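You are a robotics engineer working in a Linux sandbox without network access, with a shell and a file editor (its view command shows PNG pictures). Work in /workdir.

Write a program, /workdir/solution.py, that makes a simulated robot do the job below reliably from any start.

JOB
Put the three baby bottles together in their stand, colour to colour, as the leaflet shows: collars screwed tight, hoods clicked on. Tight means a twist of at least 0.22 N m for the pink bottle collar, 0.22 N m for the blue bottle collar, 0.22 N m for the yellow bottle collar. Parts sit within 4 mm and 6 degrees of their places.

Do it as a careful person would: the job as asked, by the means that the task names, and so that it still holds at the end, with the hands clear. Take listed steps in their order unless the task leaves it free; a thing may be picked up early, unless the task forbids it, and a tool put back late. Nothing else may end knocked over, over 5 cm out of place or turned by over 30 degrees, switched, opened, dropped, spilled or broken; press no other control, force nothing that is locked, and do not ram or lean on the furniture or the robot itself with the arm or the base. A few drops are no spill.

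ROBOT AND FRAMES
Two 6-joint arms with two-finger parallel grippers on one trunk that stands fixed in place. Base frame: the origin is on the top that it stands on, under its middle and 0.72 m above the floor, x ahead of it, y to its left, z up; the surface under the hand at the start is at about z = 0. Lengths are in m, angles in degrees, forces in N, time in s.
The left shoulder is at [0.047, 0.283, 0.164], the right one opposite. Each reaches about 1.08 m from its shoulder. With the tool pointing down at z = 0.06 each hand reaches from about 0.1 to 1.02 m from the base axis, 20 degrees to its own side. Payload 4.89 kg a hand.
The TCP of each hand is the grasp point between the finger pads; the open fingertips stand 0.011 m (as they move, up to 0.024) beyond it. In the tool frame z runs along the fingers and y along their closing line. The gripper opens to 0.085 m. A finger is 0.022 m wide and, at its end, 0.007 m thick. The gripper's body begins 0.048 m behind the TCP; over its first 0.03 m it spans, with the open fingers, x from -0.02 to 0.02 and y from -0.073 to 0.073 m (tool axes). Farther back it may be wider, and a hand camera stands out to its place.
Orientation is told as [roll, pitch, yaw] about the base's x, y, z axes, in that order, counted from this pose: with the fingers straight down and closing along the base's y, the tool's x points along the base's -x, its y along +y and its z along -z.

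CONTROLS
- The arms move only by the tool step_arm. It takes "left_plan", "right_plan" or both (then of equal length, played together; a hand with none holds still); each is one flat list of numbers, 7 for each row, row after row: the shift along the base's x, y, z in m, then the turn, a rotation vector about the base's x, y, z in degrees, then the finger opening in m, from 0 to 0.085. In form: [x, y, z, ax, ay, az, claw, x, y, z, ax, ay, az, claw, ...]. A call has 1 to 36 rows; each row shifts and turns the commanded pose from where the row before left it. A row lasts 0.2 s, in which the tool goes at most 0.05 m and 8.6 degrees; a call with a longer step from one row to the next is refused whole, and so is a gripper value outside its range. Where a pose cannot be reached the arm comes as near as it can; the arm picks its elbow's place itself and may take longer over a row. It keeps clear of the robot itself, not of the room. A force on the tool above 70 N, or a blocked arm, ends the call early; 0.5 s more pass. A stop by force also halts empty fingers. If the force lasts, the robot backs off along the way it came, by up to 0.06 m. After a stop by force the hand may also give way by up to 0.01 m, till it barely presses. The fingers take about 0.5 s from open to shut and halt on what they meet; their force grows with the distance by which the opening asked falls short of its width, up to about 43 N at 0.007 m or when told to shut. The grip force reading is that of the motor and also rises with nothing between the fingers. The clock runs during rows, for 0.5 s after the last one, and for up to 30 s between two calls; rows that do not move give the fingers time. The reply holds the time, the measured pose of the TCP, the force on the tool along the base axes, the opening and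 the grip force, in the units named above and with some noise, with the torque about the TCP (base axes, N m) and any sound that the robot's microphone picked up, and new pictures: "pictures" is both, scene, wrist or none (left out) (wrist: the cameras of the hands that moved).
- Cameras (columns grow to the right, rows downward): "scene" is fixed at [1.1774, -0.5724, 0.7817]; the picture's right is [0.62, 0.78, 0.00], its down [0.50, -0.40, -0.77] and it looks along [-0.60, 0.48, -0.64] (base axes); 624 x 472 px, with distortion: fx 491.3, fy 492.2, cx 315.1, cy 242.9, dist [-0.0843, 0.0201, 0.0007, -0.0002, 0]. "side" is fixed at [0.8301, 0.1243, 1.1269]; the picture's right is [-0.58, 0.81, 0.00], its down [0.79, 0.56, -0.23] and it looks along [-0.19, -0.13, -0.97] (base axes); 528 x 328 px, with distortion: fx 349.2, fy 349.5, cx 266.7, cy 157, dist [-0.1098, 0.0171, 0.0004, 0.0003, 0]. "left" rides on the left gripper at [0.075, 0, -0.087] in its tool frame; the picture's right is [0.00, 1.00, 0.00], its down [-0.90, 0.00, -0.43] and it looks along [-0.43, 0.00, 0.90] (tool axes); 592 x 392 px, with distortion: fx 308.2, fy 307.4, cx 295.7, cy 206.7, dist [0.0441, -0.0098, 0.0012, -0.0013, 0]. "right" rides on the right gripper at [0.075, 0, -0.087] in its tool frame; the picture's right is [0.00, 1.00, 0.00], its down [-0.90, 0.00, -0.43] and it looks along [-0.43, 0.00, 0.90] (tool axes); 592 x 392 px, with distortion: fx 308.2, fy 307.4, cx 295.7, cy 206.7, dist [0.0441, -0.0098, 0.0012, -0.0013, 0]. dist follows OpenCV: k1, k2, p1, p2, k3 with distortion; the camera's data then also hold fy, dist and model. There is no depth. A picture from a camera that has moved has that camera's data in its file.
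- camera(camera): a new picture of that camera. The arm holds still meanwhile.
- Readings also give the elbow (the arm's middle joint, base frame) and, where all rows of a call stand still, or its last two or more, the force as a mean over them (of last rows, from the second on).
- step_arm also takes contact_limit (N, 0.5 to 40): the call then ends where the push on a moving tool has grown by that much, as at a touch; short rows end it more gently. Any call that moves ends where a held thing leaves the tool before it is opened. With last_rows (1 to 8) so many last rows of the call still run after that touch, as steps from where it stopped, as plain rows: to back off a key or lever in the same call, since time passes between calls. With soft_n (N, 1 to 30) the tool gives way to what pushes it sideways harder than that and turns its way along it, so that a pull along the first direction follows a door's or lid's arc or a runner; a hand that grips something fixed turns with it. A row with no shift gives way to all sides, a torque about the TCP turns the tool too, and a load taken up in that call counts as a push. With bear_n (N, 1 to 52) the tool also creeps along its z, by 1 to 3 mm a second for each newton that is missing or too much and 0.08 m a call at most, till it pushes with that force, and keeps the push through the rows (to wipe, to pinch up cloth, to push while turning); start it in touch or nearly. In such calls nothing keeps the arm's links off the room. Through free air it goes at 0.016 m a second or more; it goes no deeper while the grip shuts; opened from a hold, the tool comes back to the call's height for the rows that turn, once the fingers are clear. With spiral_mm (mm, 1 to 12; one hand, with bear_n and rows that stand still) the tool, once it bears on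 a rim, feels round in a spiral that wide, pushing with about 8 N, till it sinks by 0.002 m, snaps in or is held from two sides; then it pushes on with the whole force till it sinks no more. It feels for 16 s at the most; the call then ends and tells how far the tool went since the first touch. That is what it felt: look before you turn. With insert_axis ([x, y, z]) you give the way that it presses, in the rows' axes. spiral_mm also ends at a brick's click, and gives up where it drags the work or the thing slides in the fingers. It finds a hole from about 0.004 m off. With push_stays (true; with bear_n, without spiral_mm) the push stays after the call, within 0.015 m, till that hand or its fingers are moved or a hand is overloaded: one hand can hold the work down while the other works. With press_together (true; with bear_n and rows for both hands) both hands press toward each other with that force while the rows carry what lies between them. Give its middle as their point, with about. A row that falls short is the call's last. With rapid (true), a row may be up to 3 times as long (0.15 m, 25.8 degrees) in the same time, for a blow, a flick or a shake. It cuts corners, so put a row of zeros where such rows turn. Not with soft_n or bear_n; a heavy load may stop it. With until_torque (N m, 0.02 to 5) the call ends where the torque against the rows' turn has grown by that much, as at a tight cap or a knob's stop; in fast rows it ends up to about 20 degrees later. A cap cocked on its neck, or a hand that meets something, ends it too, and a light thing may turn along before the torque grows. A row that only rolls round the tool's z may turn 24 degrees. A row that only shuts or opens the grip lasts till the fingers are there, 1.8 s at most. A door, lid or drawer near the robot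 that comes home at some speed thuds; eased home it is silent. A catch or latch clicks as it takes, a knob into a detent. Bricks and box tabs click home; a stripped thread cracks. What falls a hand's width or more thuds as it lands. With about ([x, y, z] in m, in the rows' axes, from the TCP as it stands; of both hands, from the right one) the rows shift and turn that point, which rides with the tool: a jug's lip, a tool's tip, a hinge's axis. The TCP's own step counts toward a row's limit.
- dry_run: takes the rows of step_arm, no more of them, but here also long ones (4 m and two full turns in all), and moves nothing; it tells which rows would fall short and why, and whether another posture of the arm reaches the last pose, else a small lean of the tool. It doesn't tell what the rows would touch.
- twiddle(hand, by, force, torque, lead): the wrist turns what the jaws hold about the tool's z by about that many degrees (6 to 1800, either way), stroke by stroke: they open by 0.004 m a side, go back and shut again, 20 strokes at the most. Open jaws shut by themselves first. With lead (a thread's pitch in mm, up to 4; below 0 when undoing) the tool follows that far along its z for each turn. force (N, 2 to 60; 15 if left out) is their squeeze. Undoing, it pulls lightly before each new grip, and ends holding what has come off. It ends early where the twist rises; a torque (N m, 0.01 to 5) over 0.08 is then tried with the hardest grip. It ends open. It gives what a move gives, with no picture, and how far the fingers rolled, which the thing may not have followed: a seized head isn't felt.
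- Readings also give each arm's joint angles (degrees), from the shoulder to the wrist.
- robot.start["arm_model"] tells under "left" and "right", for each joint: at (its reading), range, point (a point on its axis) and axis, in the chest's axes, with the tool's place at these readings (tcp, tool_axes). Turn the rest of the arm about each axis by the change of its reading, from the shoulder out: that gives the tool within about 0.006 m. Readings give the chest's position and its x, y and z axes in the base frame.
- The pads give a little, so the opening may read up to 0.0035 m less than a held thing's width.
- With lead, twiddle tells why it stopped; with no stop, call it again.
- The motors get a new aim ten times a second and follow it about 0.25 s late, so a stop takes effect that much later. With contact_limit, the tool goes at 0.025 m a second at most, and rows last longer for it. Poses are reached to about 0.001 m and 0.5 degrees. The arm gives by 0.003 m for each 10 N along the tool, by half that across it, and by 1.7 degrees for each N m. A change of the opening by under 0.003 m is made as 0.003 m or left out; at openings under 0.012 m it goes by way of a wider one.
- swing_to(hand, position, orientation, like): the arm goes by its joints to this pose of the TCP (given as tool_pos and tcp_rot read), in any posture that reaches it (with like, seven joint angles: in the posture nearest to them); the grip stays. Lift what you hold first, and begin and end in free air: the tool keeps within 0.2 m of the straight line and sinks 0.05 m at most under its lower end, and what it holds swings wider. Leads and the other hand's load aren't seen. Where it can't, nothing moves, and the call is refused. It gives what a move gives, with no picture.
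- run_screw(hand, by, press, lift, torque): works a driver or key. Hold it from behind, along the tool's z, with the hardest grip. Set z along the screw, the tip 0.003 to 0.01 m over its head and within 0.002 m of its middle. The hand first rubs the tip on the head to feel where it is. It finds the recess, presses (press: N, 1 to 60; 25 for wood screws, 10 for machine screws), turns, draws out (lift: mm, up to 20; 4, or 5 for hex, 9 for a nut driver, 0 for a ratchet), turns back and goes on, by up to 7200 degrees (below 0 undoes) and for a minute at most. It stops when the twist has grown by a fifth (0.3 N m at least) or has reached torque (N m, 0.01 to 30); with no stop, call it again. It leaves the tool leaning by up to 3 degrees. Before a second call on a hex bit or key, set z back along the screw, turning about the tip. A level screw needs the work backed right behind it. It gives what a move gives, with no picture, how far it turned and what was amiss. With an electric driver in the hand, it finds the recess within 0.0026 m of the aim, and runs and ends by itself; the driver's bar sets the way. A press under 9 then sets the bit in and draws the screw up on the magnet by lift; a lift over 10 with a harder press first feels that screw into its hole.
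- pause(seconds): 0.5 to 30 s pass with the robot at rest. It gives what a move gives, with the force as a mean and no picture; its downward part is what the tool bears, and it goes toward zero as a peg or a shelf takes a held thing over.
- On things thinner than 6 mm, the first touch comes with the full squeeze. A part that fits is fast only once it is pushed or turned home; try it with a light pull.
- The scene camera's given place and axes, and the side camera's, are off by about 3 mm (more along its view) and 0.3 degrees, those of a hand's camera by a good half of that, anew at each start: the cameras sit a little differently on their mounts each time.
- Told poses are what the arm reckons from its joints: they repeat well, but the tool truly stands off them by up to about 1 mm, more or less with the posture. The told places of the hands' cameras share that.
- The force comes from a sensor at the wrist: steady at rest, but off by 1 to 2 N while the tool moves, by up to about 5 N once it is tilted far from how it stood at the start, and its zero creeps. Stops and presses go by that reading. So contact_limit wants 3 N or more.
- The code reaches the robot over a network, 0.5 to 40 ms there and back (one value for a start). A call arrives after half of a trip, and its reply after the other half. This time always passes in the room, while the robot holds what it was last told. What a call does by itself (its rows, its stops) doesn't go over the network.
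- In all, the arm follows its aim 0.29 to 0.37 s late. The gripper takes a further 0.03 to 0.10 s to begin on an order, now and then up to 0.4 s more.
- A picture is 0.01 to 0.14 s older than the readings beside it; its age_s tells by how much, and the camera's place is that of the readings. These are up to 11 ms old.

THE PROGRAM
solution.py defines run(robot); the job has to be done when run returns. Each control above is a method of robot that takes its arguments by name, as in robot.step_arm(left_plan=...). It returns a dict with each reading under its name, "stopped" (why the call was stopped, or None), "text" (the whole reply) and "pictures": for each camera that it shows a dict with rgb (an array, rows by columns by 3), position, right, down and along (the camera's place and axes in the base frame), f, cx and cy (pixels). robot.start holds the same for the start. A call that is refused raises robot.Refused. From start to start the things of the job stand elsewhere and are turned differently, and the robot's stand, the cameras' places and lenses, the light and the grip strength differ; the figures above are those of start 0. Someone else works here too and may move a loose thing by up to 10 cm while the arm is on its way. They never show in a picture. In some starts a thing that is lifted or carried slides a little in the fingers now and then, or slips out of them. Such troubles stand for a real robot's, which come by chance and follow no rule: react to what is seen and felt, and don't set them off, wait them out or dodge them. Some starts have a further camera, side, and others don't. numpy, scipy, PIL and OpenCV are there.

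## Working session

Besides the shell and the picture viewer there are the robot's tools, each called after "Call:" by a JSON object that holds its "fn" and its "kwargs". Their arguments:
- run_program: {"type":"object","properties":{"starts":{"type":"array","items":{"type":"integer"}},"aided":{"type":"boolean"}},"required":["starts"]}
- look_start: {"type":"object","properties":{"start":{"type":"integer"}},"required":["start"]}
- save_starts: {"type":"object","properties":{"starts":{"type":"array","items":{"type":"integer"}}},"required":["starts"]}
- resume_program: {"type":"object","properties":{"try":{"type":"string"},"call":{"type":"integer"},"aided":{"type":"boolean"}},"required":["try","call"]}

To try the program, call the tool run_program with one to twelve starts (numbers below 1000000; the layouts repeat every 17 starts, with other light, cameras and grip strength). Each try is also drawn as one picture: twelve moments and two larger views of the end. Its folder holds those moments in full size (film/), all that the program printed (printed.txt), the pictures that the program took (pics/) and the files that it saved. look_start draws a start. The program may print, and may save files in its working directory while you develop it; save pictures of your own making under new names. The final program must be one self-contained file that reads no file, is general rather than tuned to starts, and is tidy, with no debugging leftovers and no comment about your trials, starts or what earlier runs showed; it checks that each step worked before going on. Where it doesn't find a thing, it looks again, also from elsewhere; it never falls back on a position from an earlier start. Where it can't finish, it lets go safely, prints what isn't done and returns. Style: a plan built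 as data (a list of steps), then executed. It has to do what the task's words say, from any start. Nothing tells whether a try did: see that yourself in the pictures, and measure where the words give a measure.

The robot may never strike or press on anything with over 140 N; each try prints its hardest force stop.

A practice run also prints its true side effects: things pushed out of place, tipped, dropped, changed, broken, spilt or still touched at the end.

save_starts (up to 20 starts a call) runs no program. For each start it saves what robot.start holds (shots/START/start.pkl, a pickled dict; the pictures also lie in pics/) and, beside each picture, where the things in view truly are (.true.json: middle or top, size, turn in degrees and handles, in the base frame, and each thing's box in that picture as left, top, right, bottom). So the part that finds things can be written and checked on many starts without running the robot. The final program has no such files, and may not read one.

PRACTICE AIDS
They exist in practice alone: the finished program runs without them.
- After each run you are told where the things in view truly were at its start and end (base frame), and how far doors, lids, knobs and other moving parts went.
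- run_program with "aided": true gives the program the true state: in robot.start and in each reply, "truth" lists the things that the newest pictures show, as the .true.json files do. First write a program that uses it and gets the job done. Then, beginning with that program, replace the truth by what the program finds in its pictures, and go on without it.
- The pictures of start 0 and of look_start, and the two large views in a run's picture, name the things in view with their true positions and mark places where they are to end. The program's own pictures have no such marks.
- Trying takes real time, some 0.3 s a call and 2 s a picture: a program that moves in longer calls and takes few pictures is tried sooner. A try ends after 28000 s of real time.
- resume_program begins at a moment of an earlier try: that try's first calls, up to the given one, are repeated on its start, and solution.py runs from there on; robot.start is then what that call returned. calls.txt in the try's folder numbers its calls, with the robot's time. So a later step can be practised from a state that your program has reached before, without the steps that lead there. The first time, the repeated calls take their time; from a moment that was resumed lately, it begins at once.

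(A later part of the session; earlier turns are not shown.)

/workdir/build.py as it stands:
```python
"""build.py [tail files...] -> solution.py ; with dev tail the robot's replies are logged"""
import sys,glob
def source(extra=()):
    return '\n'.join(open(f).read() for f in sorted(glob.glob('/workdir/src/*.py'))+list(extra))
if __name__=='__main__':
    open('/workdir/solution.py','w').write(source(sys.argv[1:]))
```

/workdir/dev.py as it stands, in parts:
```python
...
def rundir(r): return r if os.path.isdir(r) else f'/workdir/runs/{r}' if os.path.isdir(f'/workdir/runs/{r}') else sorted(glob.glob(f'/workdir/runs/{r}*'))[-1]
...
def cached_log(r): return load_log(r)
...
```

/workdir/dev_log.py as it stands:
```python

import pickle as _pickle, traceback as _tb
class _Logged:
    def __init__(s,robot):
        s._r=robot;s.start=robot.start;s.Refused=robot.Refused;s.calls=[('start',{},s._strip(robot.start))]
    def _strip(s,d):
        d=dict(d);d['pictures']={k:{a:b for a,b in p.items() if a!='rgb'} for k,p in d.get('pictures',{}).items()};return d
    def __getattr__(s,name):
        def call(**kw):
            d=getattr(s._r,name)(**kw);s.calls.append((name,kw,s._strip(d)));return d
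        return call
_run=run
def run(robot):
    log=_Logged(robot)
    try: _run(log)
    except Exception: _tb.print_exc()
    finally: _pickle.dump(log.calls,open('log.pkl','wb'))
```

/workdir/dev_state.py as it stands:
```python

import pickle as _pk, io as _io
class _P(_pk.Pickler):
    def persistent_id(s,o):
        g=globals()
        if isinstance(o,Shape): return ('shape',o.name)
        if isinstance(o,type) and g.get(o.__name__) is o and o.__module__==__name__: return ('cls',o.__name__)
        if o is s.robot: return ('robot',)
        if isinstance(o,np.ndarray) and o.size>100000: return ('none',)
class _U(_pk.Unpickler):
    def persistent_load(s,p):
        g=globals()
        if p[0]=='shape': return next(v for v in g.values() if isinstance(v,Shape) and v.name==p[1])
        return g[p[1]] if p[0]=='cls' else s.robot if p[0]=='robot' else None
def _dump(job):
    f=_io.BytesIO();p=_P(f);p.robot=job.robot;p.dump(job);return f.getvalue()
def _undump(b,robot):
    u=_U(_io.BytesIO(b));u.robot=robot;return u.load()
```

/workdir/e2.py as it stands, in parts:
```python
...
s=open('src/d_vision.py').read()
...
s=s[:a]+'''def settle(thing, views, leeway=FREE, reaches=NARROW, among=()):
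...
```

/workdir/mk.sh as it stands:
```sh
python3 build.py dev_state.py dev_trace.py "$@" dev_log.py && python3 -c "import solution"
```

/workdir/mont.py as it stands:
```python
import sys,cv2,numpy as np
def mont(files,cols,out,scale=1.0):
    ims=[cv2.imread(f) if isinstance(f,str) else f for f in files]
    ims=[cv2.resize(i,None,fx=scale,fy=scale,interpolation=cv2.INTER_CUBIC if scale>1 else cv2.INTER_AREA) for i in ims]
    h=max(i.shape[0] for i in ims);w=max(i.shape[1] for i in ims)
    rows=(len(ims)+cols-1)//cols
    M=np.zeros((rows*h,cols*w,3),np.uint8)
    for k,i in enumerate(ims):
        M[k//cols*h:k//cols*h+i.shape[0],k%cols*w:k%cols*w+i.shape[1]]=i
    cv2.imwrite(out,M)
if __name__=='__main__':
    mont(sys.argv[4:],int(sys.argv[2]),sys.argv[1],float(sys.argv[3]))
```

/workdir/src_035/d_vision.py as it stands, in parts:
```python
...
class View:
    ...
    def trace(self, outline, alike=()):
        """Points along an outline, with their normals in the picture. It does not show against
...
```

Call:
{"fn": "run_program", "kwargs": {"starts": [200,201,202,203,204,205,206,207,208,209,210,211]}}

```text
start 200: the program ran to its end; ended at 1223 s after 567 calls; force stops 0; side effects: none; picture: runs/035_start200/film.png
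truly, at the start (base frame, m): bottle stand middle [0.391, 0.076, 0.011], turned 45.0 degrees; pink feeding bottle middle [0.344, -0.143, 0.059], turned -107.0 degrees; vent tube middle [0.213, -0.195, 0.021], turned -17.0 degrees; bottle teat middle [0.172, -0.27, 0.022], turned 100.0 degrees; blue feeding bottle middle [0.1, -0.097, 0.059], turned 124.0 degrees; vent tube middle [0.126, -0.221, 0.04], turned -146.0 degrees; bottle teat middle [0.261, -0.271, 0.027], turned -48.0 degrees; yellow feeding bottle middle [0.203, 0.009, 0.059], turned 86.0 degrees; vent tube middle [0.198, -0.131, 0.021], turned 141.0 degrees; bottle teat middle [0.337, -0.238, 0.022], turned 51.0 degrees; pink bottle collar middle [0.689, 0.155, 0.02], turned 92.0 degrees; pink bottle hood middle [0.62, 0.11, 0.031], turned 61.0 degrees; blue bottle collar middle [0.745, 0.27, 0.02], turned -153.0 degrees; blue bottle hood middle [0.612, 0.226, 0.031], turned 126.0 degrees; yellow bottle collar middle [0.464, 0.298, 0.02], turned -162.0 degrees; yellow bottle hood middle [0.688, 0.343, 0.031], turned 104.0 degrees
truly, at the end (base frame, m): bottle stand middle [0.392, 0.076, 0.011], turned 45.0 degrees; pink feeding bottle middle [0.329, 0.021, 0.054], turned 89.0 degrees; vent tube middle [0.448, 0.142, 0.078], turned 65.0 degrees; bottle teat middle [0.329, 0.022, 0.122], turned 161.0 degrees; blue feeding bottle middle [0.388, 0.082, 0.054], turned -64.0 degrees; vent tube middle [0.388, 0.083, 0.078], turned 112.0 degrees; bottle teat middle [0.388, 0.083, 0.122], turned -113.0 degrees; yellow feeding bottle middle [0.449, 0.141, 0.054], turned -103.0 degrees; vent tube middle [0.328, 0.022, 0.078], turned -37.0 degrees; bottle teat middle [0.449, 0.142, 0.122], turned -129.0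 degrees; pink bottle collar middle [0.329, 0.021, 0.102], turned 133.0 degrees; pink bottle hood middle [0.329, 0.021, 0.125], turned 92.0 degrees; blue bottle collar middle [0.388, 0.082, 0.102], turned 142.0 degrees; blue bottle hood middle [0.388, 0.082, 0.125], turned 126.0 degrees; yellow bottle collar middle [0.449, 0.141, 0.102], turned -164.0 degrees; yellow bottle hood middle [0.449, 0.141, 0.125], turned 3.0 degrees
put teat (blue): the teat does not sit right
put teat (yellow): the teat is not in the hand
pink collar: 0.62 N m
blue collar: 0.40 N m
yellow collar: 0.50 N m
all three bottles are assembled

start 201: the program ran to its end; ended at 1577 s after 761 calls; force stops 0; side effects: feeds bottle1 on the floor; picture: runs/035_start201/film.png
truly, at the start (base frame, m): bottle stand middle [0.475, -0.023, 0.011], turned 11.0 degrees; pink feeding bottle middle [0.582, -0.345, 0.059], turned 91.0 degrees; vent tube middle [0.534, -0.277, 0.021], turned 52.0 degrees; bottle teat middle [0.589, -0.422, 0.023], turned -125.0 degrees; blue feeding bottle middle [0.419, -0.486, 0.024], turned 6.0 degrees; vent tube middle [0.647, -0.344, 0.015], turned 85.0 degrees; bottle teat middle [0.661, -0.274, 0.022], turned -56.0 degrees; yellow feeding bottle middle [0.418, -0.283, 0.059], turned 11.0 degrees; vent tube middle [0.535, -0.168, 0.015], turned 27.0 degrees; bottle teat middle [0.618, -0.192, 0.027], turned -66.0 degrees; pink bottle collar middle [0.642, 0.298, 0.02], turned 74.0 degrees; pink bottle hood middle [0.611, 0.152, 0.028], turned -103.0 degrees; blue bottle collar middle [0.549, 0.392, 0.02], turned -176.0 degrees; blue bottle hood middle [0.493, 0.29, 0.031], turned -63.0 degrees; yellow bottle collar middle [0.401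, 0.19, 0.02], turned 114.0 degrees; yellow bottle hood middle [0.439, 0.394, 0.031], turned -15.0 degrees
truly, at the end (base frame, m): bottle stand middle [0.475, -0.023, 0.011], turned 11.0 degrees; pink feeding bottle middle [0.392, -0.032, 0.054], turned -46.0 degrees; vent tube middle [0.391, -0.033, 0.078], turned 24.0 degrees; bottle teat middle [0.589, -0.422, 0.022], turned -125.0 degrees; blue feeding bottle middle [1.229, -0.384, -0.695], turned -67.0 degrees; vent tube middle [0.558, -0.002, 0.078], turned 48.0 degrees; bottle teat middle [0.558, -0.003, 0.122], turned 161.0 degrees; yellow feeding bottle middle [0.558, -0.003, 0.054], turned -124.0 degrees; vent tube middle [0.535, -0.168, 0.015], turned 27.0 degrees; bottle teat middle [0.391, -0.033, 0.122], turned 144.0 degrees; pink bottle collar middle [0.392, -0.032, 0.102], turned 65.0 degrees; pink bottle hood middle [0.392, -0.032, 0.125], turned -142.0 degrees; blue bottle collar middle [0.549, 0.392, 0.02], turned -176.0 degrees; blue bottle hood middle [0.493, 0.29, 0.031], turned -63.0 degrees; yellow bottle collar middle [0.558, -0.003, 0.102], turned -27.0 degrees; yellow bottle hood middle [0.558, -0.003, 0.125], turned -53.0 degrees
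put bottle (blue): the right arm did not arrive: stopped in row 5 (right hand): the held thing left the tool; the commanded pose is now the measured one
put bottle (blue): no blue bottle is to be seen
put bottle (blue): no blue bottle is to be seen
put bottle (blue): no blue bottle is to be seen
put bottle (blue): no blue bottle is to be seen
put bottle (blue): no blue bottle is to be seen
pink collar: 0.47 N m
yellow collar: 0.47 N m
put hood (yellow): the left arm did not arrive: stopped in row 5 (left hand): the held thing left the tool; the commanded pose is now the measured one
not done: put bottle (blue), put vent (blue), put teat (blue), put collar (blue), screw collar (blue), tighten closed bottle (blue), put hood (blue), press hood (blue)

start 202: the program ran to its end; ended at 1097 s after 533 calls; force stops 0; side effects: none; picture: runs/035_start202/film.png
truly, at the start (base frame, m): bottle stand middle [0.471, -0.075, 0.011], turned -170.0 degrees; pink feeding bottle middle [0.422, -0.214, 0.059], turned 156.0 degrees; vent tube middle [0.537, -0.444, 0.016], turned 137.0 degrees; bottle teat middle [0.629, -0.175, 0.022], turned 98.0 degrees; blue feeding bottle middle [0.471, -0.439, 0.059], turned -84.0 degrees; vent tube middle [0.496, -0.344, 0.021], turned -104.0 degrees; bottle teat middle [0.61, -0.343, 0.027], turned 126.0 degrees; yellow feeding bottle middle [0.641, -0.427, 0.059], turned 49.0 degrees; vent tube middle [0.518, -0.226, 0.021], turned -112.0 degrees; bottle teat middle [0.603, -0.261, 0.027], turned 75.0 degrees; pink bottle collar middle [0.584, 0.262, 0.02], turned 94.0 degrees; pink bottle hood middle [0.364, 0.24, 0.028], turned -59.0 degrees; blue bottle collar middle [0.636, 0.401, 0.015], turned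 126.0 degrees; blue bottle hood middle [0.504, 0.244, 0.031], turned 30.0 degrees; yellow bottle collar middle [0.618, 0.197, 0.02], turned -4.0 degrees; yellow bottle hood middle [0.419, 0.345, 0.031], turned -21.0 degrees
truly, at the end (base frame, m): bottle stand middle [0.472, -0.074, 0.011], turned -170.0 degrees; pink feeding bottle middle [0.557, -0.064, 0.054], turned -7.0 degrees; vent tube middle [0.39, -0.095, 0.078], turned 82.0 degrees; bottle teat middle [0.39, -0.095, 0.122], turned -65.0 degrees; blue feeding bottle middle [0.472, -0.08, 0.054], turned 95.0 degrees; vent tube middle [0.557, -0.063, 0.078], turned 27.0 degrees; bottle teat middle [0.472, -0.08, 0.122], turned -78.0 degrees; yellow feeding bottle middle [0.391, -0.095, 0.054], turned -70.0 degrees; vent tube middle [0.472, -0.08, 0.078], turned -17.0 degrees; bottle teat middle [0.557, -0.064, 0.122], turned -77.0 degrees; pink bottle collar middle [0.557, -0.064, 0.102], turned 34.0 degrees; pink bottle hood middle [0.557, -0.064, 0.125], turned -47.0 degrees; blue bottle collar middle [0.472, -0.08, 0.102], turned -131.0 degrees; blue bottle hood middle [0.472, -0.08, 0.125], turned 0.0 degrees; yellow bottle collar middle [0.391, -0.095, 0.102], turned -122.0 degrees; yellow bottle hood middle [0.391, -0.095, 0.125], turned -91.0 degrees
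pink collar: 0.44 N m
blue collar: 0.41 N m
yellow collar: 0.41 N m
all three bottles are assembled

start 203: the program ran to its end; ended at 1073 s after 538 calls; force stops 0; side effects: none; picture: runs/035_start203/film.png
truly, at the start (base frame, m): bottle stand middle [0.428, 0.078, 0.011], turned 84.0 degrees; pink feeding bottle middle [0.528, -0.116, 0.059], turned 56.0 degrees; vent tube middle [0.37, -0.241, 0.016], turned 163.0 degrees; bottle teat middle [0.65, -0.316, 0.027], turned 49.0 degrees; blue feeding bottle middle [0.392, -0.131, 0.059], turned 0.0 degrees; vent tube middle [0.45, -0.114, 0.016], turned 18.0 degrees; bottle teat middle [0.562, -0.281, 0.027], turned -95.0 degrees; yellow feeding bottle middle [0.439, -0.223, 0.059], turned 107.0 degrees; vent tube middle [0.656, -0.25, 0.017], turned -78.0 degrees; bottle teat middle [0.633, -0.132, 0.027], turned -77.0 degrees; pink bottle collar middle [0.426, 0.463, 0.02], turned -70.0 degrees; pink bottle hood middle [0.62, 0.237, 0.031], turned 75.0 degrees; blue bottle collar middle [0.613, 0.4, 0.02], turned 164.0 degrees; blue bottle hood middle [0.411, 0.36, 0.031], turned 0.0 degrees; yellow bottle collar middle [0.663, 0.305, 0.016], turned -84.0 degrees; yellow bottle hood middle [0.513, 0.351, 0.031], turned -106.0 degrees
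truly, at the end (base frame, m): bottle stand middle [0.428, 0.078, 0.011], turned 84.0 degrees; pink feeding bottle middle [0.414, -0.007, 0.054], turned -121.0 degrees; vent tube middle [0.414, -0.007, 0.078], turned -44.0 degrees; bottle teat middle [0.414, -0.007, 0.122], turned -88.0 degrees; blue feeding bottle middle [0.423, 0.078, 0.054], turned 175.0 degrees; vent tube middle [0.422, 0.077, 0.078], turned 1.0 degrees; bottle teat middle [0.432, 0.164, 0.122], turned 121.0 degrees; yellow feeding bottle middle [0.432, 0.163, 0.054], turned -38.0 degrees; vent tube middle [0.432, 0.163, 0.078], turned 52.0 degrees; bottle teat middle [0.422, 0.077, 0.122], turned 121.0 degrees; pink bottle collar middle [0.414, -0.007, 0.102], turned 142.0 degrees; pink bottle hood middle [0.414, -0.007, 0.125], turned 65.0 degrees; blue bottle collar middle [0.423, 0.078, 0.102], turned 86.0 degrees; blue bottle hood middle [0.423, 0.078, 0.125], turned -31.0 degrees; yellow bottle collar middle [0.432, 0.163, 0.102], turned -144.0 degrees; yellow bottle hood middle [0.432, 0.163, 0.125], turned -126.0 degrees
put teat (blue): the teat has been moved
pink collar: 0.52 N m
blue collar: 0.43 N m
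yellow collar: 0.40 N m
all three bottles are assembled

start 204: the program ran to its end; ended at 1373 s after 613 calls; force stops 0; side effects: none; picture: runs/035_start204/film.png
truly, at the start (base frame, m): bottle stand middle [0.473, 0.02, 0.011], turned 161.0 degrees; pink feeding bottle middle [0.473, -0.199, 0.059], turned -100.0 degrees; vent tube middle [0.661, -0.378, 0.04], turned 15.0 degrees; bottle teat middle [0.594, -0.436, 0.023], turned 162.0 degrees; blue feeding bottle middle [0.437, -0.5, 0.024], turned -177.0 degrees; vent tube middle [0.57, -0.228, 0.021], turned 71.0 degrees; bottle teat middle [0.565, -0.306, 0.027], turned 126.0 degrees; yellow feeding bottle middle [0.413, -0.305, 0.059], turned 90.0 degrees; vent tube middle [0.496, -0.272, 0.021], turned 77.0 degrees; bottle teat middle [0.64, -0.231, 0.027], turned 108.0 degrees; pink bottle collar middle [0.529, 0.252, 0.02], turned 41.0 degrees; pink bottle hood middle [0.36, 0.375, 0.027], turned 87.0 degrees; blue bottle collar middle [0.529, 0.336, 0.02], turned -175.0 degrees; blue bottle hood middle [0.449, 0.282, 0.031], turned 180.0 degrees; yellow bottle collar middle [0.662, 0.277, 0.016], turned 39.0 degrees; yellow bottle hood middle [0.513, 0.409, 0.026], turned 167.0 degrees
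truly, at the end (base frame, m): bottle stand middle [0.473, 0.021, 0.011], turned 161.0 degrees; pink feeding bottle middle [0.552, -0.012, 0.054], turned 104.0 degrees; vent tube middle [0.552, -0.012, 0.078], turned -122.0 degrees; bottle teat middle [0.39, 0.041, 0.122], turned 128.0 degrees; blue feeding bottle middle [0.472, 0.014, 0.054], turned -34.0 degrees; vent tube middle [0.472, 0.013, 0.078], turned 1.0 degrees; bottle teat middle [0.472, 0.014, 0.122], turned 5.0 degrees; yellow feeding bottle middle [0.39, 0.041, 0.054], turned -66.0 degrees; vent tube middle [0.39, 0.041, 0.078], turned -108.0 degrees; bottle teat middle [0.553, -0.012, 0.122], turned -45.0 degrees; pink bottle collar middle [0.552, -0.012, 0.102], turned 9.0 degrees; pink bottle hood middle [0.552, -0.012, 0.125], turned 159.0 degrees; blue bottle collar middle [0.472, 0.014, 0.102], turned 0.0 degrees; blue bottle hood middle [0.472, 0.014, 0.125], turned 150.0 degrees; yellow bottle collar middle [0.39, 0.041, 0.102], turned 67.0 degrees; yellow bottle hood middle [0.39, 0.041, 0.125], turned 117.0 degrees
pink collar: 0.39 N m
put collar (blue): the blue collar does not go into its place
yellow collar: 0.48 N m
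blue collar: 0.48 N m
all three bottles are assembled

start 205: the program ran to its end; ended at 1125 s after 558 calls; force stops 0; side effects: none; picture: runs/035_start205/film.png
truly, at the start (base frame, m): bottle stand middle [0.464, -0.016, 0.011], turned 87.0 degrees; pink feeding bottle middle [0.319, -0.206, 0.025], turned 91.0 degrees; vent tube middle [0.491, -0.384, 0.021], turned 5.0 degrees; bottle teat middle [0.583, -0.367, 0.027], turned 68.0 degrees; blue feeding bottle middle [0.413, -0.389, 0.059], turned 90.0 degrees; vent tube middle [0.538, -0.262, 0.021], turned -88.0 degrees; bottle teat middle [0.548, -0.196, 0.027], turned 18.0 degrees; yellow feeding bottle middle [0.428, -0.283, 0.059], turned 59.0 degrees; vent tube middle [0.624, -0.438, 0.04], turned 43.0 degrees; bottle teat middle [0.624, -0.168, 0.021], turned 42.0 degrees; pink bottle collar middle [0.637, 0.253, 0.02], turned 42.0 degrees; pink bottle hood middle [0.354, 0.257, 0.029], turned -87.0 degrees; blue bottle collar middle [0.566, 0.398, 0.016], turned 150.0 degrees; blue bottle hood middle [0.504, 0.236, 0.031], turned 20.0 degrees; yellow bottle collar middle [0.573, 0.159, 0.02], turned -24.0 degrees; yellow bottle hood middle [0.456, 0.363, 0.031], turned 115.0 degrees
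truly, at the end (base frame, m): bottle stand middle [0.464, -0.017, 0.011], turned 87.0 degrees; pink feeding bottle middle [0.454, -0.1, 0.054], turned -33.0 degrees; vent tube middle [0.453, -0.099, 0.078], turned 58.0 degrees; bottle teat middle [0.459, -0.015, 0.122], turned 161.0 degrees; blue feeding bottle middle [0.46, -0.016, 0.054], turned 165.0 degrees; vent tube middle [0.463, 0.068, 0.078], turned -11.0 degrees; bottle teat middle [0.453, -0.1, 0.122], turned -147.0 degrees; yellow feeding bottle middle [0.463, 0.067, 0.054], turned -75.0 degrees; vent tube middle [0.459, -0.015, 0.078], turned 165.0 degrees; bottle teat middle [0.463, 0.068, 0.122], turned -88.0 degrees; pink bottle collar middle [0.454, -0.1, 0.102], turned -26.0 degrees; pink bottle hood middle [0.454, -0.1, 0.125], turned -98.0 degrees; blue bottle collar middle [0.46, -0.016, 0.102], turned -101.0 degrees; blue bottle hood middle [0.46, -0.016, 0.125], turned -11.0 degrees; yellow bottle collar middle [0.463, 0.067, 0.102], turned -93.0 degrees; yellow bottle hood middle [0.463, 0.067, 0.125], turned 85.0 degrees
pink collar: 0.64 N m
blue collar: 0.43 N m
yellow collar: 0.57 N m
all three bottles are assembled

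start 206: the program ran to its end; ended at 1049 s after 532 calls; force stops 0; side effects: none; picture: runs/035_start206/film.png
truly, at the start (base frame, m): bottle stand middle [0.471, 0.027, 0.011], turned 161.0 degrees; pink feeding bottle middle [0.449, -0.221, 0.059], turned -103.0 degrees; vent tube middle [0.535, -0.429, 0.04], turned -14.0 degrees; bottle teat middle [0.604, -0.439, 0.021], turned 120.0 degrees; blue feeding bottle middle [0.429, -0.398, 0.059], turned -124.0 degrees; vent tube middle [0.614, -0.294, 0.021], turned -141.0 degrees; bottle teat middle [0.448, -0.311, 0.027], turned 107.0 degrees; yellow feeding bottle middle [0.366, -0.236, 0.059], turned 32.0 degrees; vent tube middle [0.649, -0.358, 0.04], turned -156.0 degrees; bottle teat middle [0.619, -0.2, 0.027], turned -52.0 degrees; pink bottle collar middle [0.637, 0.267, 0.02], turned 33.0 degrees; pink bottle hood middle [0.505, 0.149, 0.031], turned 4.0 degrees; blue bottle collar middle [0.539, 0.379, 0.02], turned -33.0 degrees; blue bottle hood middle [0.518, 0.282, 0.031], turned -91.0 degrees; yellow bottle collar middle [0.65, 0.376, 0.016], turned -96.0 degrees; yellow bottle hood middle [0.434, 0.393, 0.027], turned 75.0 degrees
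truly, at the end (base frame, m): bottle stand middle [0.472, 0.028, 0.011], turned 161.0 degrees; pink feeding bottle middle [0.55, -0.004, 0.054], turned 104.0 degrees; vent tube middle [0.55, -0.004, 0.078], turned -136.0 degrees; bottle teat middle [0.389, 0.049, 0.122], turned 94.0 degrees; blue feeding bottle middle [0.47, 0.022, 0.054], turned 4.0 degrees; vent tube middle [0.389, 0.048, 0.078], turned 37.0 degrees; bottle teat middle [0.47, 0.021, 0.122], turned -122.0 degrees; yellow feeding bottle middle [0.389, 0.049, 0.054], turned -110.0 degrees; vent tube middle [0.47, 0.021, 0.078], turned -27.0 degrees; bottle teat middle [0.551, -0.003, 0.122], turned 155.0 degrees; pink bottle collar middle [0.55, -0.004, 0.102], turned 93.0 degrees; pink bottle hood middle [0.55, -0.004, 0.125], turned -15.0 degrees; blue bottle collar middle [0.47, 0.022, 0.102], turned -179.0 degrees; blue bottle hood middle [0.47, 0.022, 0.125], turned -118.0 degrees; yellow bottle collar middle [0.389, 0.049, 0.102], turned -154.0 degrees; yellow bottle hood middle [0.389, 0.049, 0.125], turned -32.0 degrees
pink collar: 0.54 N m
blue collar: 0.41 N m
yellow collar: 0.41 N m
all three bottles are assembled

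start 207: the program ran to its end; ended at 1124 s after 557 calls; force stops 0; side effects: none; picture: runs/035_start207/film.png
truly, at the start (base frame, m): bottle stand middle [0.471, -0.029, 0.011], turned -65.0 degrees; pink feeding bottle middle [0.403, -0.227, 0.059], turned 87.0 degrees; vent tube middle [0.538, -0.426, 0.015], turned -26.0 degrees; bottle teat middle [0.602, -0.378, 0.027], turned 119.0 degrees; blue feeding bottle middle [0.39, -0.494, 0.025], turned 176.0 degrees; vent tube middle [0.597, -0.192, 0.04], turned 88.0 degrees; bottle teat middle [0.556, -0.264, 0.027], turned 80.0 degrees; yellow feeding bottle middle [0.398, -0.31, 0.059], turned 87.0 degrees; vent tube middle [0.484, -0.256, 0.021], turned -130.0 degrees; bottle teat middle [0.466, -0.344, 0.027], turned -112.0 degrees; pink bottle collar middle [0.53, 0.254, 0.02], turned 98.0 degrees; pink bottle hood middle [0.518, 0.153, 0.031], turned 8.0 degrees; blue bottle collar middle [0.551, 0.395, 0.017], turned -39.0 degrees; blue bottle hood middle [0.433, 0.309, 0.031], turned -55.0 degrees; yellow bottle collar middle [0.369, 0.207, 0.02], turned 10.0 degrees; yellow bottle hood middle [0.381, 0.402, 0.026], turned -100.0 degrees
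truly, at the end (base frame, m): bottle stand middle [0.471, -0.029, 0.011], turned -66.0 degrees; pink feeding bottle middle [0.442, 0.05, 0.054], turned -58.0 degrees; vent tube middle [0.514, -0.104, 0.078], turned -87.0 degrees; bottle teat middle [0.514, -0.104, 0.122], turned -95.0 degrees; blue feeding bottle middle [0.476, -0.026, 0.054], turned 167.0 degrees; vent tube middle [0.442, 0.05, 0.078], turned -77.0 degrees; bottle teat middle [0.477, -0.027, 0.122], turned -74.0 degrees; yellow feeding bottle middle [0.513, -0.104, 0.054], turned -128.0 degrees; vent tube middle [0.476, -0.027, 0.078], turned -21.0 degrees; bottle teat middle [0.442, 0.049, 0.122], turned 118.0 degrees; pink bottle collar middle [0.442, 0.05, 0.102], turned 97.0 degrees; pink bottle hood middle [0.442, 0.05, 0.125], turned -12.0 degrees; blue bottle collar middle [0.476, -0.026, 0.102], turned 80.0 degrees; blue bottle hood middle [0.476, -0.026, 0.125], turned -115.0 degrees; yellow bottle collar middle [0.513, -0.104, 0.102], turned -67.0 degrees; yellow bottle hood middle [0.513, -0.104, 0.125], turned 141.0 degrees
pink collar: 0.41 N m
blue collar: 0.37 N m
yellow collar: 0.47 N m
all three bottles are assembled

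start 208: the program ran to its end; ended at 1154 s after 582 calls; force stops 0; side effects: none; picture: runs/035_start208/film.png
truly, at the start (base frame, m): bottle stand middle [0.424, -0.119, 0.011], turned 71.0 degrees; pink feeding bottle middle [0.302, -0.378, 0.024], turned 91.0 degrees; vent tube middle [0.662, -0.317, 0.04], turned 10.0 degrees; bottle teat middle [0.509, -0.539, 0.022], turned -169.0 degrees; blue feeding bottle middle [0.421, -0.594, 0.024], turned -175.0 degrees; vent tube middle [0.442, -0.341, 0.021], turned 148.0 degrees; bottle teat middle [0.487, -0.473, 0.027], turned -165.0 degrees; yellow feeding bottle middle [0.581, -0.505, 0.059], turned 64.0 degrees; vent tube middle [0.658, -0.465, 0.04], turned 75.0 degrees; bottle teat middle [0.552, -0.383, 0.027], turned 15.0 degrees; pink bottle collar middle [0.542, 0.181, 0.02], turned 115.0 degrees; pink bottle hood middle [0.656, 0.157, 0.027], turned 116.0 degrees; blue bottle collar middle [0.587, 0.288, 0.02], turned -19.0 degrees; blue bottle hood middle [0.406, 0.211, 0.031], turned -58.0 degrees; yellow bottle collar middle [0.481, 0.085, 0.02], turned 112.0 degrees; yellow bottle hood middle [0.495, 0.286, 0.031], turned -112.0 degrees
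truly, at the end (base frame, m): bottle stand middle [0.424, -0.12, 0.011], turned 71.0 degrees; pink feeding bottle middle [0.389, -0.2, 0.054], turned -12.0 degrees; vent tube middle [0.418, -0.118, 0.078], turned 165.0 degrees; bottle teat middle [0.448, -0.038, 0.122], turned 166.0 degrees; blue feeding bottle middle [0.419, -0.118, 0.054], turned 109.0 degrees; vent tube middle [0.448, -0.039, 0.078], turned -21.0 degrees; bottle teat middle [0.418, -0.118, 0.122], turned 13.0 degrees; yellow feeding bottle middle [0.447, -0.039, 0.054], turned -61.0 degrees; vent tube middle [0.388, -0.2, 0.078], turned -71.0 degrees; bottle teat middle [0.389, -0.2, 0.122], turned -146.0 degrees; pink bottle collar middle [0.389, -0.2, 0.102], turned 106.0 degrees; pink bottle hood middle [0.389, -0.2, 0.125], turned 57.0 degrees; blue bottle collar middle [0.419, -0.118, 0.102], turned -144.0 degrees; blue bottle hood middle [0.419, -0.118, 0.125], turned -99.0 degrees; yellow bottle collar middle [0.447, -0.039, 0.102], turned 142.0 degrees; yellow bottle hood middle [0.447, -0.039, 0.125], turned -151.0 degrees
pink collar: 0.37 N m
blue collar: 0.39 N m
yellow collar: 0.44 N m
all three bottles are assembled

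start 209: the program ran to its end; ended at 1035 s after 534 calls; force stops 0; side effects: none; picture: runs/035_start209/film.png
truly, at the start (base frame, m): bottle stand middle [0.439, -0.03, 0.011], turned 82.0 degrees; pink feeding bottle middle [0.369, -0.215, 0.059], turned 133.0 degrees; vent tube middle [0.377, -0.385, 0.021], turned -17.0 degrees; bottle teat middle [0.584, -0.396, 0.027], turned 92.0 degrees; blue feeding bottle middle [0.566, -0.33, 0.059], turned 175.0 degrees; vent tube middle [0.491, -0.318, 0.05], turned 92.0 degrees; bottle teat middle [0.646, -0.384, 0.021], turned -151.0 degrees; yellow feeding bottle middle [0.391, -0.322, 0.059], turned 92.0 degrees; vent tube middle [0.513, -0.243, 0.021], turned -31.0 degrees; bottle teat middle [0.635, -0.184, 0.021], turned -84.0 degrees; pink bottle collar middle [0.503, 0.401, 0.015], turned 52.0 degrees; pink bottle hood middle [0.351, 0.244, 0.027], turned -82.0 degrees; blue bottle collar middle [0.588, 0.374, 0.02], turned 49.0 degrees; blue bottle hood middle [0.47, 0.252, 0.031], turned -36.0 degrees; yellow bottle collar middle [0.609, 0.224, 0.02], turned 65.0 degrees; yellow bottle hood middle [0.415, 0.36, 0.031], turned -179.0 degrees
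truly, at the end (base frame, m): bottle stand middle [0.438, -0.031, 0.011], turned 82.0 degrees; pink feeding bottle middle [0.421, -0.114, 0.054], turned -29.0 degrees; vent tube middle [0.433, -0.03, 0.078], turned 32.0 degrees; bottle teat middle [0.421, -0.115, 0.122], turned -49.0 degrees; blue feeding bottle middle [0.433, -0.03, 0.054], turned 2.0 degrees; vent tube middle [0.421, -0.115, 0.078], turned -49.0 degrees; bottle teat middle [0.445, 0.053, 0.122], turned 67.0 degrees; yellow feeding bottle middle [0.444, 0.053, 0.054], turned -42.0 degrees; vent tube middle [0.445, 0.054, 0.078], turned 159.0 degrees; bottle teat middle [0.433, -0.029, 0.122], turned 149.0 degrees; pink bottle collar middle [0.421, -0.114, 0.102], turned -26.0 degrees; pink bottle hood middle [0.421, -0.114, 0.125], turned -61.0 degrees; blue bottle collar middle [0.433, -0.03, 0.102], turned -27.0 degrees; blue bottle hood middle [0.433, -0.03, 0.125], turned -67.0 degrees; yellow bottle collar middle [0.444, 0.053, 0.102], turned -27.0 degrees; yellow bottle hood middle [0.444, 0.053, 0.125], turned 142.0 degrees
pink collar: 0.37 N m
blue collar: 0.40 N m
yellow collar: 0.39 N m
all three bottles are assembled

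start 210: the program ran to its end; ended at 1104 s after 533 calls; force stops 0; side effects: none; picture: runs/035_start210/film.png
truly, at the start (base frame, m): bottle stand middle [0.44, 0.005, 0.011], turned 75.0 degrees; pink feeding bottle middle [0.435, -0.195, 0.059], turned -4.0 degrees; vent tube middle [0.544, -0.398, 0.021], turned -147.0 degrees; bottle teat middle [0.651, -0.29, 0.022], turned 74.0 degrees; blue feeding bottle middle [0.404, -0.491, 0.025], turned -2.0 degrees; vent tube middle [0.532, -0.313, 0.021], turned -30.0 degrees; bottle teat middle [0.632, -0.424, 0.027], turned -47.0 degrees; yellow feeding bottle middle [0.431, -0.3, 0.059], turned -57.0 degrees; vent tube middle [0.654, -0.37, 0.015], turned -40.0 degrees; bottle teat middle [0.656, -0.2, 0.022], turned -48.0 degrees; pink bottle collar middle [0.522, 0.371, 0.02], turned -73.0 degrees; pink bottle hood middle [0.481, 0.191, 0.031], turned -90.0 degrees; blue bottle collar middle [0.61, 0.399, 0.02], turned 65.0 degrees; blue bottle hood middle [0.4, 0.368, 0.031], turned -173.0 degrees; yellow bottle collar middle [0.552, 0.205, 0.02], turned -7.0 degrees; yellow bottle hood middle [0.508, 0.292, 0.031], turned 122.0 degrees
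truly, at the end (base frame, m): bottle stand middle [0.44, 0.006, 0.011], turned 75.0 degrees; pink feeding bottle middle [0.413, -0.074, 0.054], turned -170.0 degrees; vent tube middle [0.435, 0.008, 0.078], turned 22.0 degrees; bottle teat middle [0.435, 0.008, 0.122], turned -65.0 degrees; blue feeding bottle middle [0.435, 0.009, 0.054], turned 84.0 degrees; vent tube middle [0.414, -0.074, 0.078], turned 19.0 degrees; bottle teat middle [0.414, -0.074, 0.122], turned 174.0 degrees; yellow feeding bottle middle [0.457, 0.09, 0.054], turned 168.0 degrees; vent tube middle [0.457, 0.09, 0.078], turned -153.0 degrees; bottle teat middle [0.457, 0.09, 0.122], turned 176.0 degrees; pink bottle collar middle [0.413, -0.074, 0.102], turned 97.0 degrees; pink bottle hood middle [0.413, -0.074, 0.125], turned -120.0 degrees; blue bottle collar middle [0.435, 0.009, 0.102], turned 83.0 degrees; blue bottle hood middle [0.435, 0.009, 0.125], turned -152.0 degrees; yellow bottle collar middle [0.457, 0.09, 0.102], turned -77.0 degrees; yellow bottle hood middle [0.457, 0.09, 0.125], turned 72.0 degrees
pink collar: 0.46 N m
blue collar: 0.40 N m
yellow collar: 0.47 N m
all three bottles are assembled

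start 211: the program ran to its end; ended at 1194 s after 587 calls; force stops 0; side effects: none; picture: runs/035_start211/film.png
truly, at the start (base frame, m): bottle stand middle [0.443, 0.026, 0.011], turned 98.0 degrees; pink feeding bottle middle [0.32, -0.212, 0.025], turned 88.0 degrees; vent tube middle [0.581, -0.438, 0.04], turned -23.0 degrees; bottle teat middle [0.659, -0.187, 0.022], turned 173.0 degrees; blue feeding bottle middle [0.443, -0.4, 0.059], turned 159.0 degrees; vent tube middle [0.663, -0.255, 0.04], turned 9.0 degrees; bottle teat middle [0.657, -0.343, 0.023], turned 55.0 degrees; yellow feeding bottle middle [0.413, -0.305, 0.059], turned 89.0 degrees; vent tube middle [0.488, -0.182, 0.016], turned -67.0 degrees; bottle teat middle [0.552, -0.283, 0.027], turned -120.0 degrees; pink bottle collar middle [0.619, 0.316, 0.02], turned 14.0 degrees; pink bottle hood middle [0.531, 0.229, 0.031], turned -53.0 degrees; blue bottle collar middle [0.581, 0.378, 0.02], turned 98.0 degrees; blue bottle hood middle [0.491, 0.314, 0.031], turned -180.0 degrees; yellow bottle collar middle [0.647, 0.227, 0.02], turned -169.0 degrees; yellow bottle hood middle [0.42, 0.303, 0.031], turned -157.0 degrees
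truly, at the end (base frame, m): bottle stand middle [0.443, 0.026, 0.011], turned 98.0 degrees; pink feeding bottle middle [0.45, -0.059, 0.054], turned -94.0 degrees; vent tube middle [0.425, 0.11, 0.078], turned -141.0 degrees; bottle teat middle [0.424, 0.11, 0.122], turned 58.0 degrees; blue feeding bottle middle [0.437, 0.026, 0.054], turned -48.0 degrees; vent tube middle [0.45, -0.059, 0.078], turned -141.0 degrees; bottle teat middle [0.438, 0.026, 0.122], turned -140.0 degrees; yellow feeding bottle middle [0.425, 0.109, 0.054], turned -40.0 degrees; vent tube middle [0.438, 0.026, 0.078], turned 36.0 degrees; bottle teat middle [0.45, -0.059, 0.122], turned 91.0 degrees; pink bottle collar middle [0.45, -0.059, 0.102], turned -104.0 degrees; pink bottle hood middle [0.45, -0.059, 0.125], turned -84.0 degrees; blue bottle collar middle [0.437, 0.026, 0.102], turned -29.0 degrees; blue bottle hood middle [0.437, 0.026, 0.125], turned 111.0 degrees; yellow bottle collar middle [0.425, 0.109, 0.102], turned 141.0 degrees; yellow bottle hood middle [0.425, 0.109, 0.125], turned -137.0 degrees
pink collar: 0.36 N m
tighten closed bottle (blue): the left hand was stopped: stopped in row 6 (left hand): the held thing left the tool; the commanded pose is now the measured one
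yellow collar: 0.37 N m
blue collar: 0.51 N m
put hood (blue): the blue hood does not sit right
all three bottles are assembled
```

```bash
cd /workdir; ls runs/035_start201 runs/035_start201/film; sed -n 55,85p runs/035_start201/calls.txt | cut -c1-260
```

```text
runs/035_start201:
calls.txt
film
film.png
pics
printed.txt
solution.py

runs/035_start201/film:
00_0s.png
01_50s.png
02_98s.png
03_161s.png
04_226s.png
05_367s.png
06_514s.png
07_778s.png
08_912s.png
09_1130s.png
10_1322s.png
11_1577s.png
55 110.0 s step_arm
56 110.0 s camera
57 110.1 s camera
58 114.0 s step_arm
59 118.0 s step_arm
60 118.0 s camera
61 120.7 s step_arm
62 120.7 s camera
63 126.4 s step_arm
64 126.4 s camera
65 127.6 s step_arm
66 130.5 s step_arm
67 131.7 s step_arm
68 133.5 s step_arm
69 136.6 s step_arm
70 137.7 s step_arm
71 138.7 s step_arm
72 140.3 s step_arm
73 142.0 s step_arm
74 145.4 s step_arm
75 148.7 s step_arm
76 148.7 s camera
77 152.6 s step_arm
78 152.6 s camera
79 156.0 s step_arm
80 156.0 s camera
81 161.0 s step_arm
82 162.9 s step_arm
83 162.9 s camera
84 167.7 s step_arm
85 167.7 s camera
```

View /workdir/runs/035_start201/film.png

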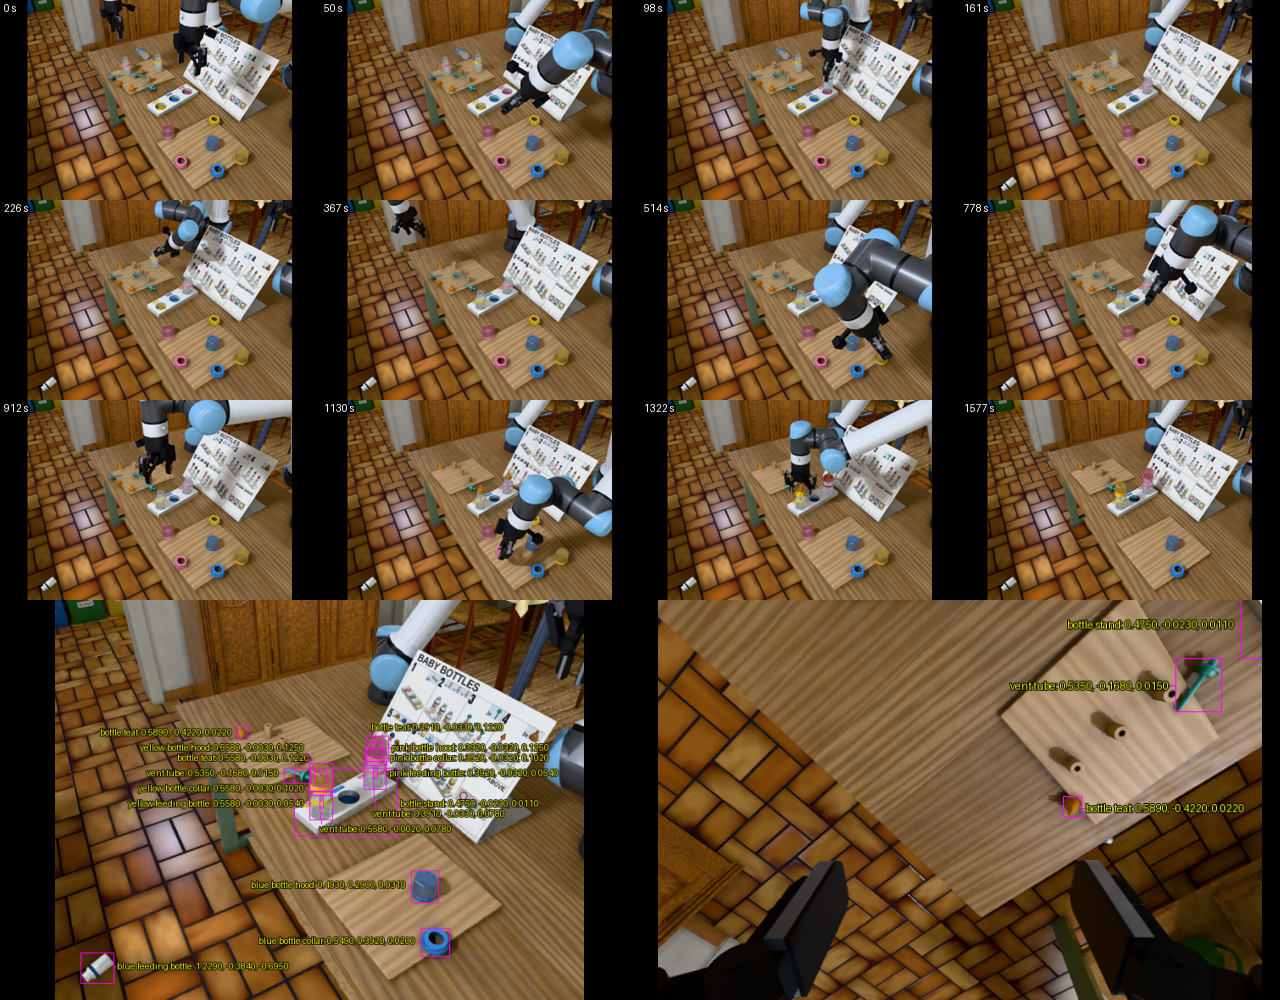

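```bash
cd /workdir && cp solution.py solution_035.py && cat > dev_stage0.py <<'E'

PLAN=[s for s in PLAN if s.stage==0 and s.colour!='yellow']
TRIES=1
E
sh mk.sh dev_stage0.py && echo built
```

```text
built
```

Call:
{"fn": "run_program", "kwargs": {"starts": [201], "aided": true}}

```text
start 201: the program ran to its end; ended at 166 s after 83 calls; force stops 0; side effects: none; picture: runs/036_start201/film.png
truly, at the start (base frame, m): bottle stand middle [0.475, -0.023, 0.011], turned 11.0 degrees; pink feeding bottle middle [0.582, -0.345, 0.059], turned 91.0 degrees; vent tube middle [0.534, -0.277, 0.021], turned 52.0 degrees; bottle teat middle [0.589, -0.422, 0.023], turned -125.0 degrees; blue feeding bottle middle [0.419, -0.486, 0.024], turned 6.0 degrees; vent tube middle [0.647, -0.344, 0.015], turned 85.0 degrees; bottle teat middle [0.661, -0.274, 0.022], turned -56.0 degrees; yellow feeding bottle middle [0.418, -0.283, 0.059], turned 11.0 degrees; vent tube middle [0.535, -0.168, 0.015], turned 27.0 degrees; bottle teat middle [0.618, -0.192, 0.027], turned -66.0 degrees; pink bottle collar middle [0.642, 0.298, 0.02], turned 74.0 degrees; pink bottle hood middle [0.611, 0.152, 0.028], turned -103.0 degrees; blue bottle collar middle [0.549, 0.392, 0.02], turned -176.0 degrees; blue bottle hood middle [0.493, 0.29, 0.031], turned -63.0 degrees; yellow bottle collar middle [0.401, 0.19, 0.02], turned 114.0 degrees; yellow bottle hood middle [0.439, 0.394, 0.031], turned -15.0 degrees
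truly, at the end (base frame, m): bottle stand middle [0.475, -0.023, 0.011], turned 11.0 degrees; pink feeding bottle middle [0.389, -0.034, 0.054], turned 131.0 degrees; vent tube middle [0.534, -0.277, 0.021], turned 52.0 degrees; bottle teat middle [0.589, -0.422, 0.023], turned -125.0 degrees; blue feeding bottle middle [0.474, -0.017, 0.054], turned 164.0 degrees; vent tube middle [0.647, -0.344, 0.015], turned 85.0 degrees; bottle teat middle [0.661, -0.274, 0.022], turned -56.0 degrees; yellow feeding bottle middle [0.418, -0.283, 0.059], turned 11.0 degrees; vent tube middle [0.535, -0.168, 0.015], turned 27.0 degrees; bottle teat middle [0.618, -0.192, 0.027], turned -66.0 degrees; pink bottle collar middle [0.642, 0.298, 0.02], turned 74.0 degrees; pink bottle hood middle [0.611, 0.152, 0.028], turned -103.0 degrees; blue bottle collar middle [0.549, 0.392, 0.02], turned -176.0 degrees; blue bottle hood middle [0.493, 0.29, 0.031], turned -63.0 degrees; yellow bottle collar middle [0.401, 0.19, 0.02], turned 114.0 degrees; yellow bottle hood middle [0.439, 0.394, 0.031], turned -15.0 degrees
all three bottles are assembled
```

```bash
cd /workdir && cat > t60.py <<'E'
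from dev import *
r='036_start201'
print(''.join(l for l in open(rundir(r)+'/trace.txt') if 'fit ' not in l and 'leaflet' not in l)[-900:])
L=cached_log(r)
for i in range(63,72):
    n,kw,d=L[i]
    if n=='step_arm' and 'right_plan' in kw:
        p=np.reshape(kw['right_plan'],(-1,7));p0=next(c[2]['right_tool_pos'] for c in L[i-1::-1] if 'right_tool_pos' in c[2])
        print(i,len(p),[np.round((p0+s)*1e3).astype(int).tolist() for s in np.cumsum(p[:,:3],0)][::1 if len(p)>8 else 3],d['right_tcp_rot'])
import json
for f in sorted(glob.glob('runs/035_start201/pics/*'),key=lambda f:f)[:0]: print(f)
E
python3 t60.py; ls runs/035_start201/pics | sort -n | sed -n 30,50p | tr '\n' ' '
```

```text
[23] > survey
[36] > put bottle pink
[36] > inspect pink bottle right
    = pink bottle [581.9, -345.9, 10.1] t0.0 s0.56
[41] > grasp pink bottle
    = ('right', 0.0499, 'slant', 0, 'h46 cost0.1', 'pink bottle [581.9, -345.9, 11.2] t0.0 s0.56')
[48] > align right pink
[52] > lower right pink bottle
    = True 0.5
[58] > put bottle blue
[58] > inspect blue bottle right
    = blue bottle [413.5, -438.3, 26.0] t90.6 s0.65
[62] > grasp blue bottle
    = ('right', 0.0496, 'slant', 84, 'h46 cost3.1', 'blue bottle [413.7, -438.4, 24.7] t90.6 s0.63')
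[69] > align right blue
[73] > lower right blue bottle
    = True 0.5
[79] > let_go
cpu 31.999141003

63 10 [[390, -506, 158], [391, -507, 148], [392, -507, 137], [392, -508, 127], [392, -507, 117], [393, -507, 110], [394, -507, 104], [395, -507, 97], [396, -506, 91], [396, -506, 91]] [-20.4, -6.5, 97.4]
65 2 [[399, -505, 82]] [-20.0, -6.1, 97.3]
66 11 [[403, -502, 70], [405, -502, 66], [406, -501, 63], [407, -501, 59], [408, -501, 55], [410, -500, 52], [411, -500, 48], [412, -499, 45], [413, -499, 41], [415, -498, 37], [416, -498, 34]] [-20.7, -6.2, 97.9]
67 2 [[415, -497, 33]] [-20.7, -6.2, 97.9]
68 6 [[416, -498, 44], [416, -498, 74]] [-20.7, -6.2, 97.9]
69 34 [[417, -488, 102], [419, -478, 112], [421, -467, 123], [422, -457, 134], [422, -446, 147], [422, -435, 160], [421, -423, 174], [419, -412, 189], [417, -400, 204], [414, -389, 221], [410, -377, 238], [405, -366, 255], [399, -355, 273], [393, -344, 292], [385, -334, 311], [377, -325, 331], [368, -316, 351], [375, -297, 331], [381, -277, 311], [385, -258, 293], [388, -239, 276], [390, -220, 260], [392, -201, 246], [395, -182, 233], [398, -162, 222], [403, -144, 210], [409, -125, 199], [417, -106, 188], [427, -89, 176], [438, -71, 163], [451, -55, 148], [466, -39, 131], [482, -24, 111], [482, -24, 111]] [-2.4, 83.9, -42.6]
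028_right.png 030_right.json 030_right.png 032_right.json 032_right.png 035_right.json 035_right.png 039_left.json 039_left.png 041_left.json 041_left.png 044_left.json 044_left.png 048_right.json 048_right.png 051_right.json 051_right.png 054_right.json 054_right.png 062_right.json 062_right.png 
```

```bash
cd /workdir && grep -l "left the tool\|not in the hand" runs/*/printed.txt | sed 's/runs\///; s/\/printed.txt//' | while read r; do echo "$r: $(grep 'left the tool\|not in the hand' runs/$r/printed.txt | sed 's/: the .* hand.*stopped in/ @/; s/; the comm.*//; s/the held thing left the tool//; s/the .* arm did not arrive: stopped in/travel/' | cut -c1-70 | tr '\n' '|')"; done | cut -c1-330; ls runs | sed 's/.*start//' | sort -n | uniq -c | awk '{printf "%s(%s) ",$2,$1}'
```

```text
027_start1: put teat (yellow) @ row 6 (right hand): |put teat (yellow) @ row 5 (right hand): |
027_start13: put teat (blue) @ row 4 (right hand): |put teat (yellow) @ row 6 (right hand): |put collar (pink) @ row 6 (right hand): |
027_start3: put bottle (yellow): travel row 4 (right hand): |
028_start1: [ 622.5 -165.1   35.9] 0.0201 7.5 [0.0, -1.2, 1.8] stopped in row 2 (r|[ 622.4 -165.1   36. ] 0.0201 7.6 [0.5, -0.8, 1.0] stopped in row 4 (r|
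029_start1:   shut [ 622.5 -165.1   35.9] 0.0204 7.8 ): ; ([0.624, -0.168, 0.021],|  lift [ 622.3 -164.9   93.6] 0.018 0.0 ): ; ([0.587, -0.15, 0.009], 1|  shut [ 586.  -147.2   27.2] 0.0296 0.3 ): ; ([0.587, -0.149, 0.01], |
030_start1: (27, 24, 21, 18) | 0.0272 0.1   | 0.0248 0.9   | 0.0224 3.5  held thin|(26, 20) | 0.026 0.0   | 0.0219 4.8  held thing left the tool;    lift|(27, 23, 19) | 0.0272 0.0   | 0.0236 0.6  held thing left the tool;  ||(20,) | 0.0213 5.6  held thing left the tool;    lift 0.0213 4.4  ([0.|(27, 24, 21) | 0.0269 0.1   | 0.02
032_start26: put teat (pink): travel row 4 (right hand): |put hood (blue): travel row 12 (left hand): |
032_start28: put collar (pink): travel row 5 (right hand): |
032_start31: put teat (blue): travel row 8 (right hand): |
033_start114: put vent (blue) @ row 5 (right hand): |put collar (pink): travel row 14 (left hand): |tighten closed bottle (yellow): travel row 4 (left hand): |
033_start118: put vent (blue) @ row 6 (left hand): |put vent (yellow) @ row 4 (right hand): |
035_start200: put teat (yellow): the teat is not in the hand|
035_start201: put bottle (blue): travel row 5 (right hand): |put hood (yellow): travel row 5 (left hand): |
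035_start211: tighten closed bottle (blue) @ row 6 (left hand): |
0(6) 1(6) 2(2) 3(1) 4(1) 5(11) 6(1) 7(1) 8(1) 11(3) 12(2) 13(2) 17(1) 18(1) 19(1) 21(2) 22(1) 23(1) 24(2) 25(2) 26(1) 27(1) 28(1) 30(1) 31(1) 32(1) 33(2) 34(1) 36(1) 102(1) 104(1) 105(1) 106(1) 107(1) 108(1) 109(1) 113(1) 114(2) 115(1) 117(1) 118(1) 200(1) 201(2) 202(1) 203(1) 204(1) 205(1) 206(1) 207(1) 208(1) 209(1) 210(1) 211(1) 
```

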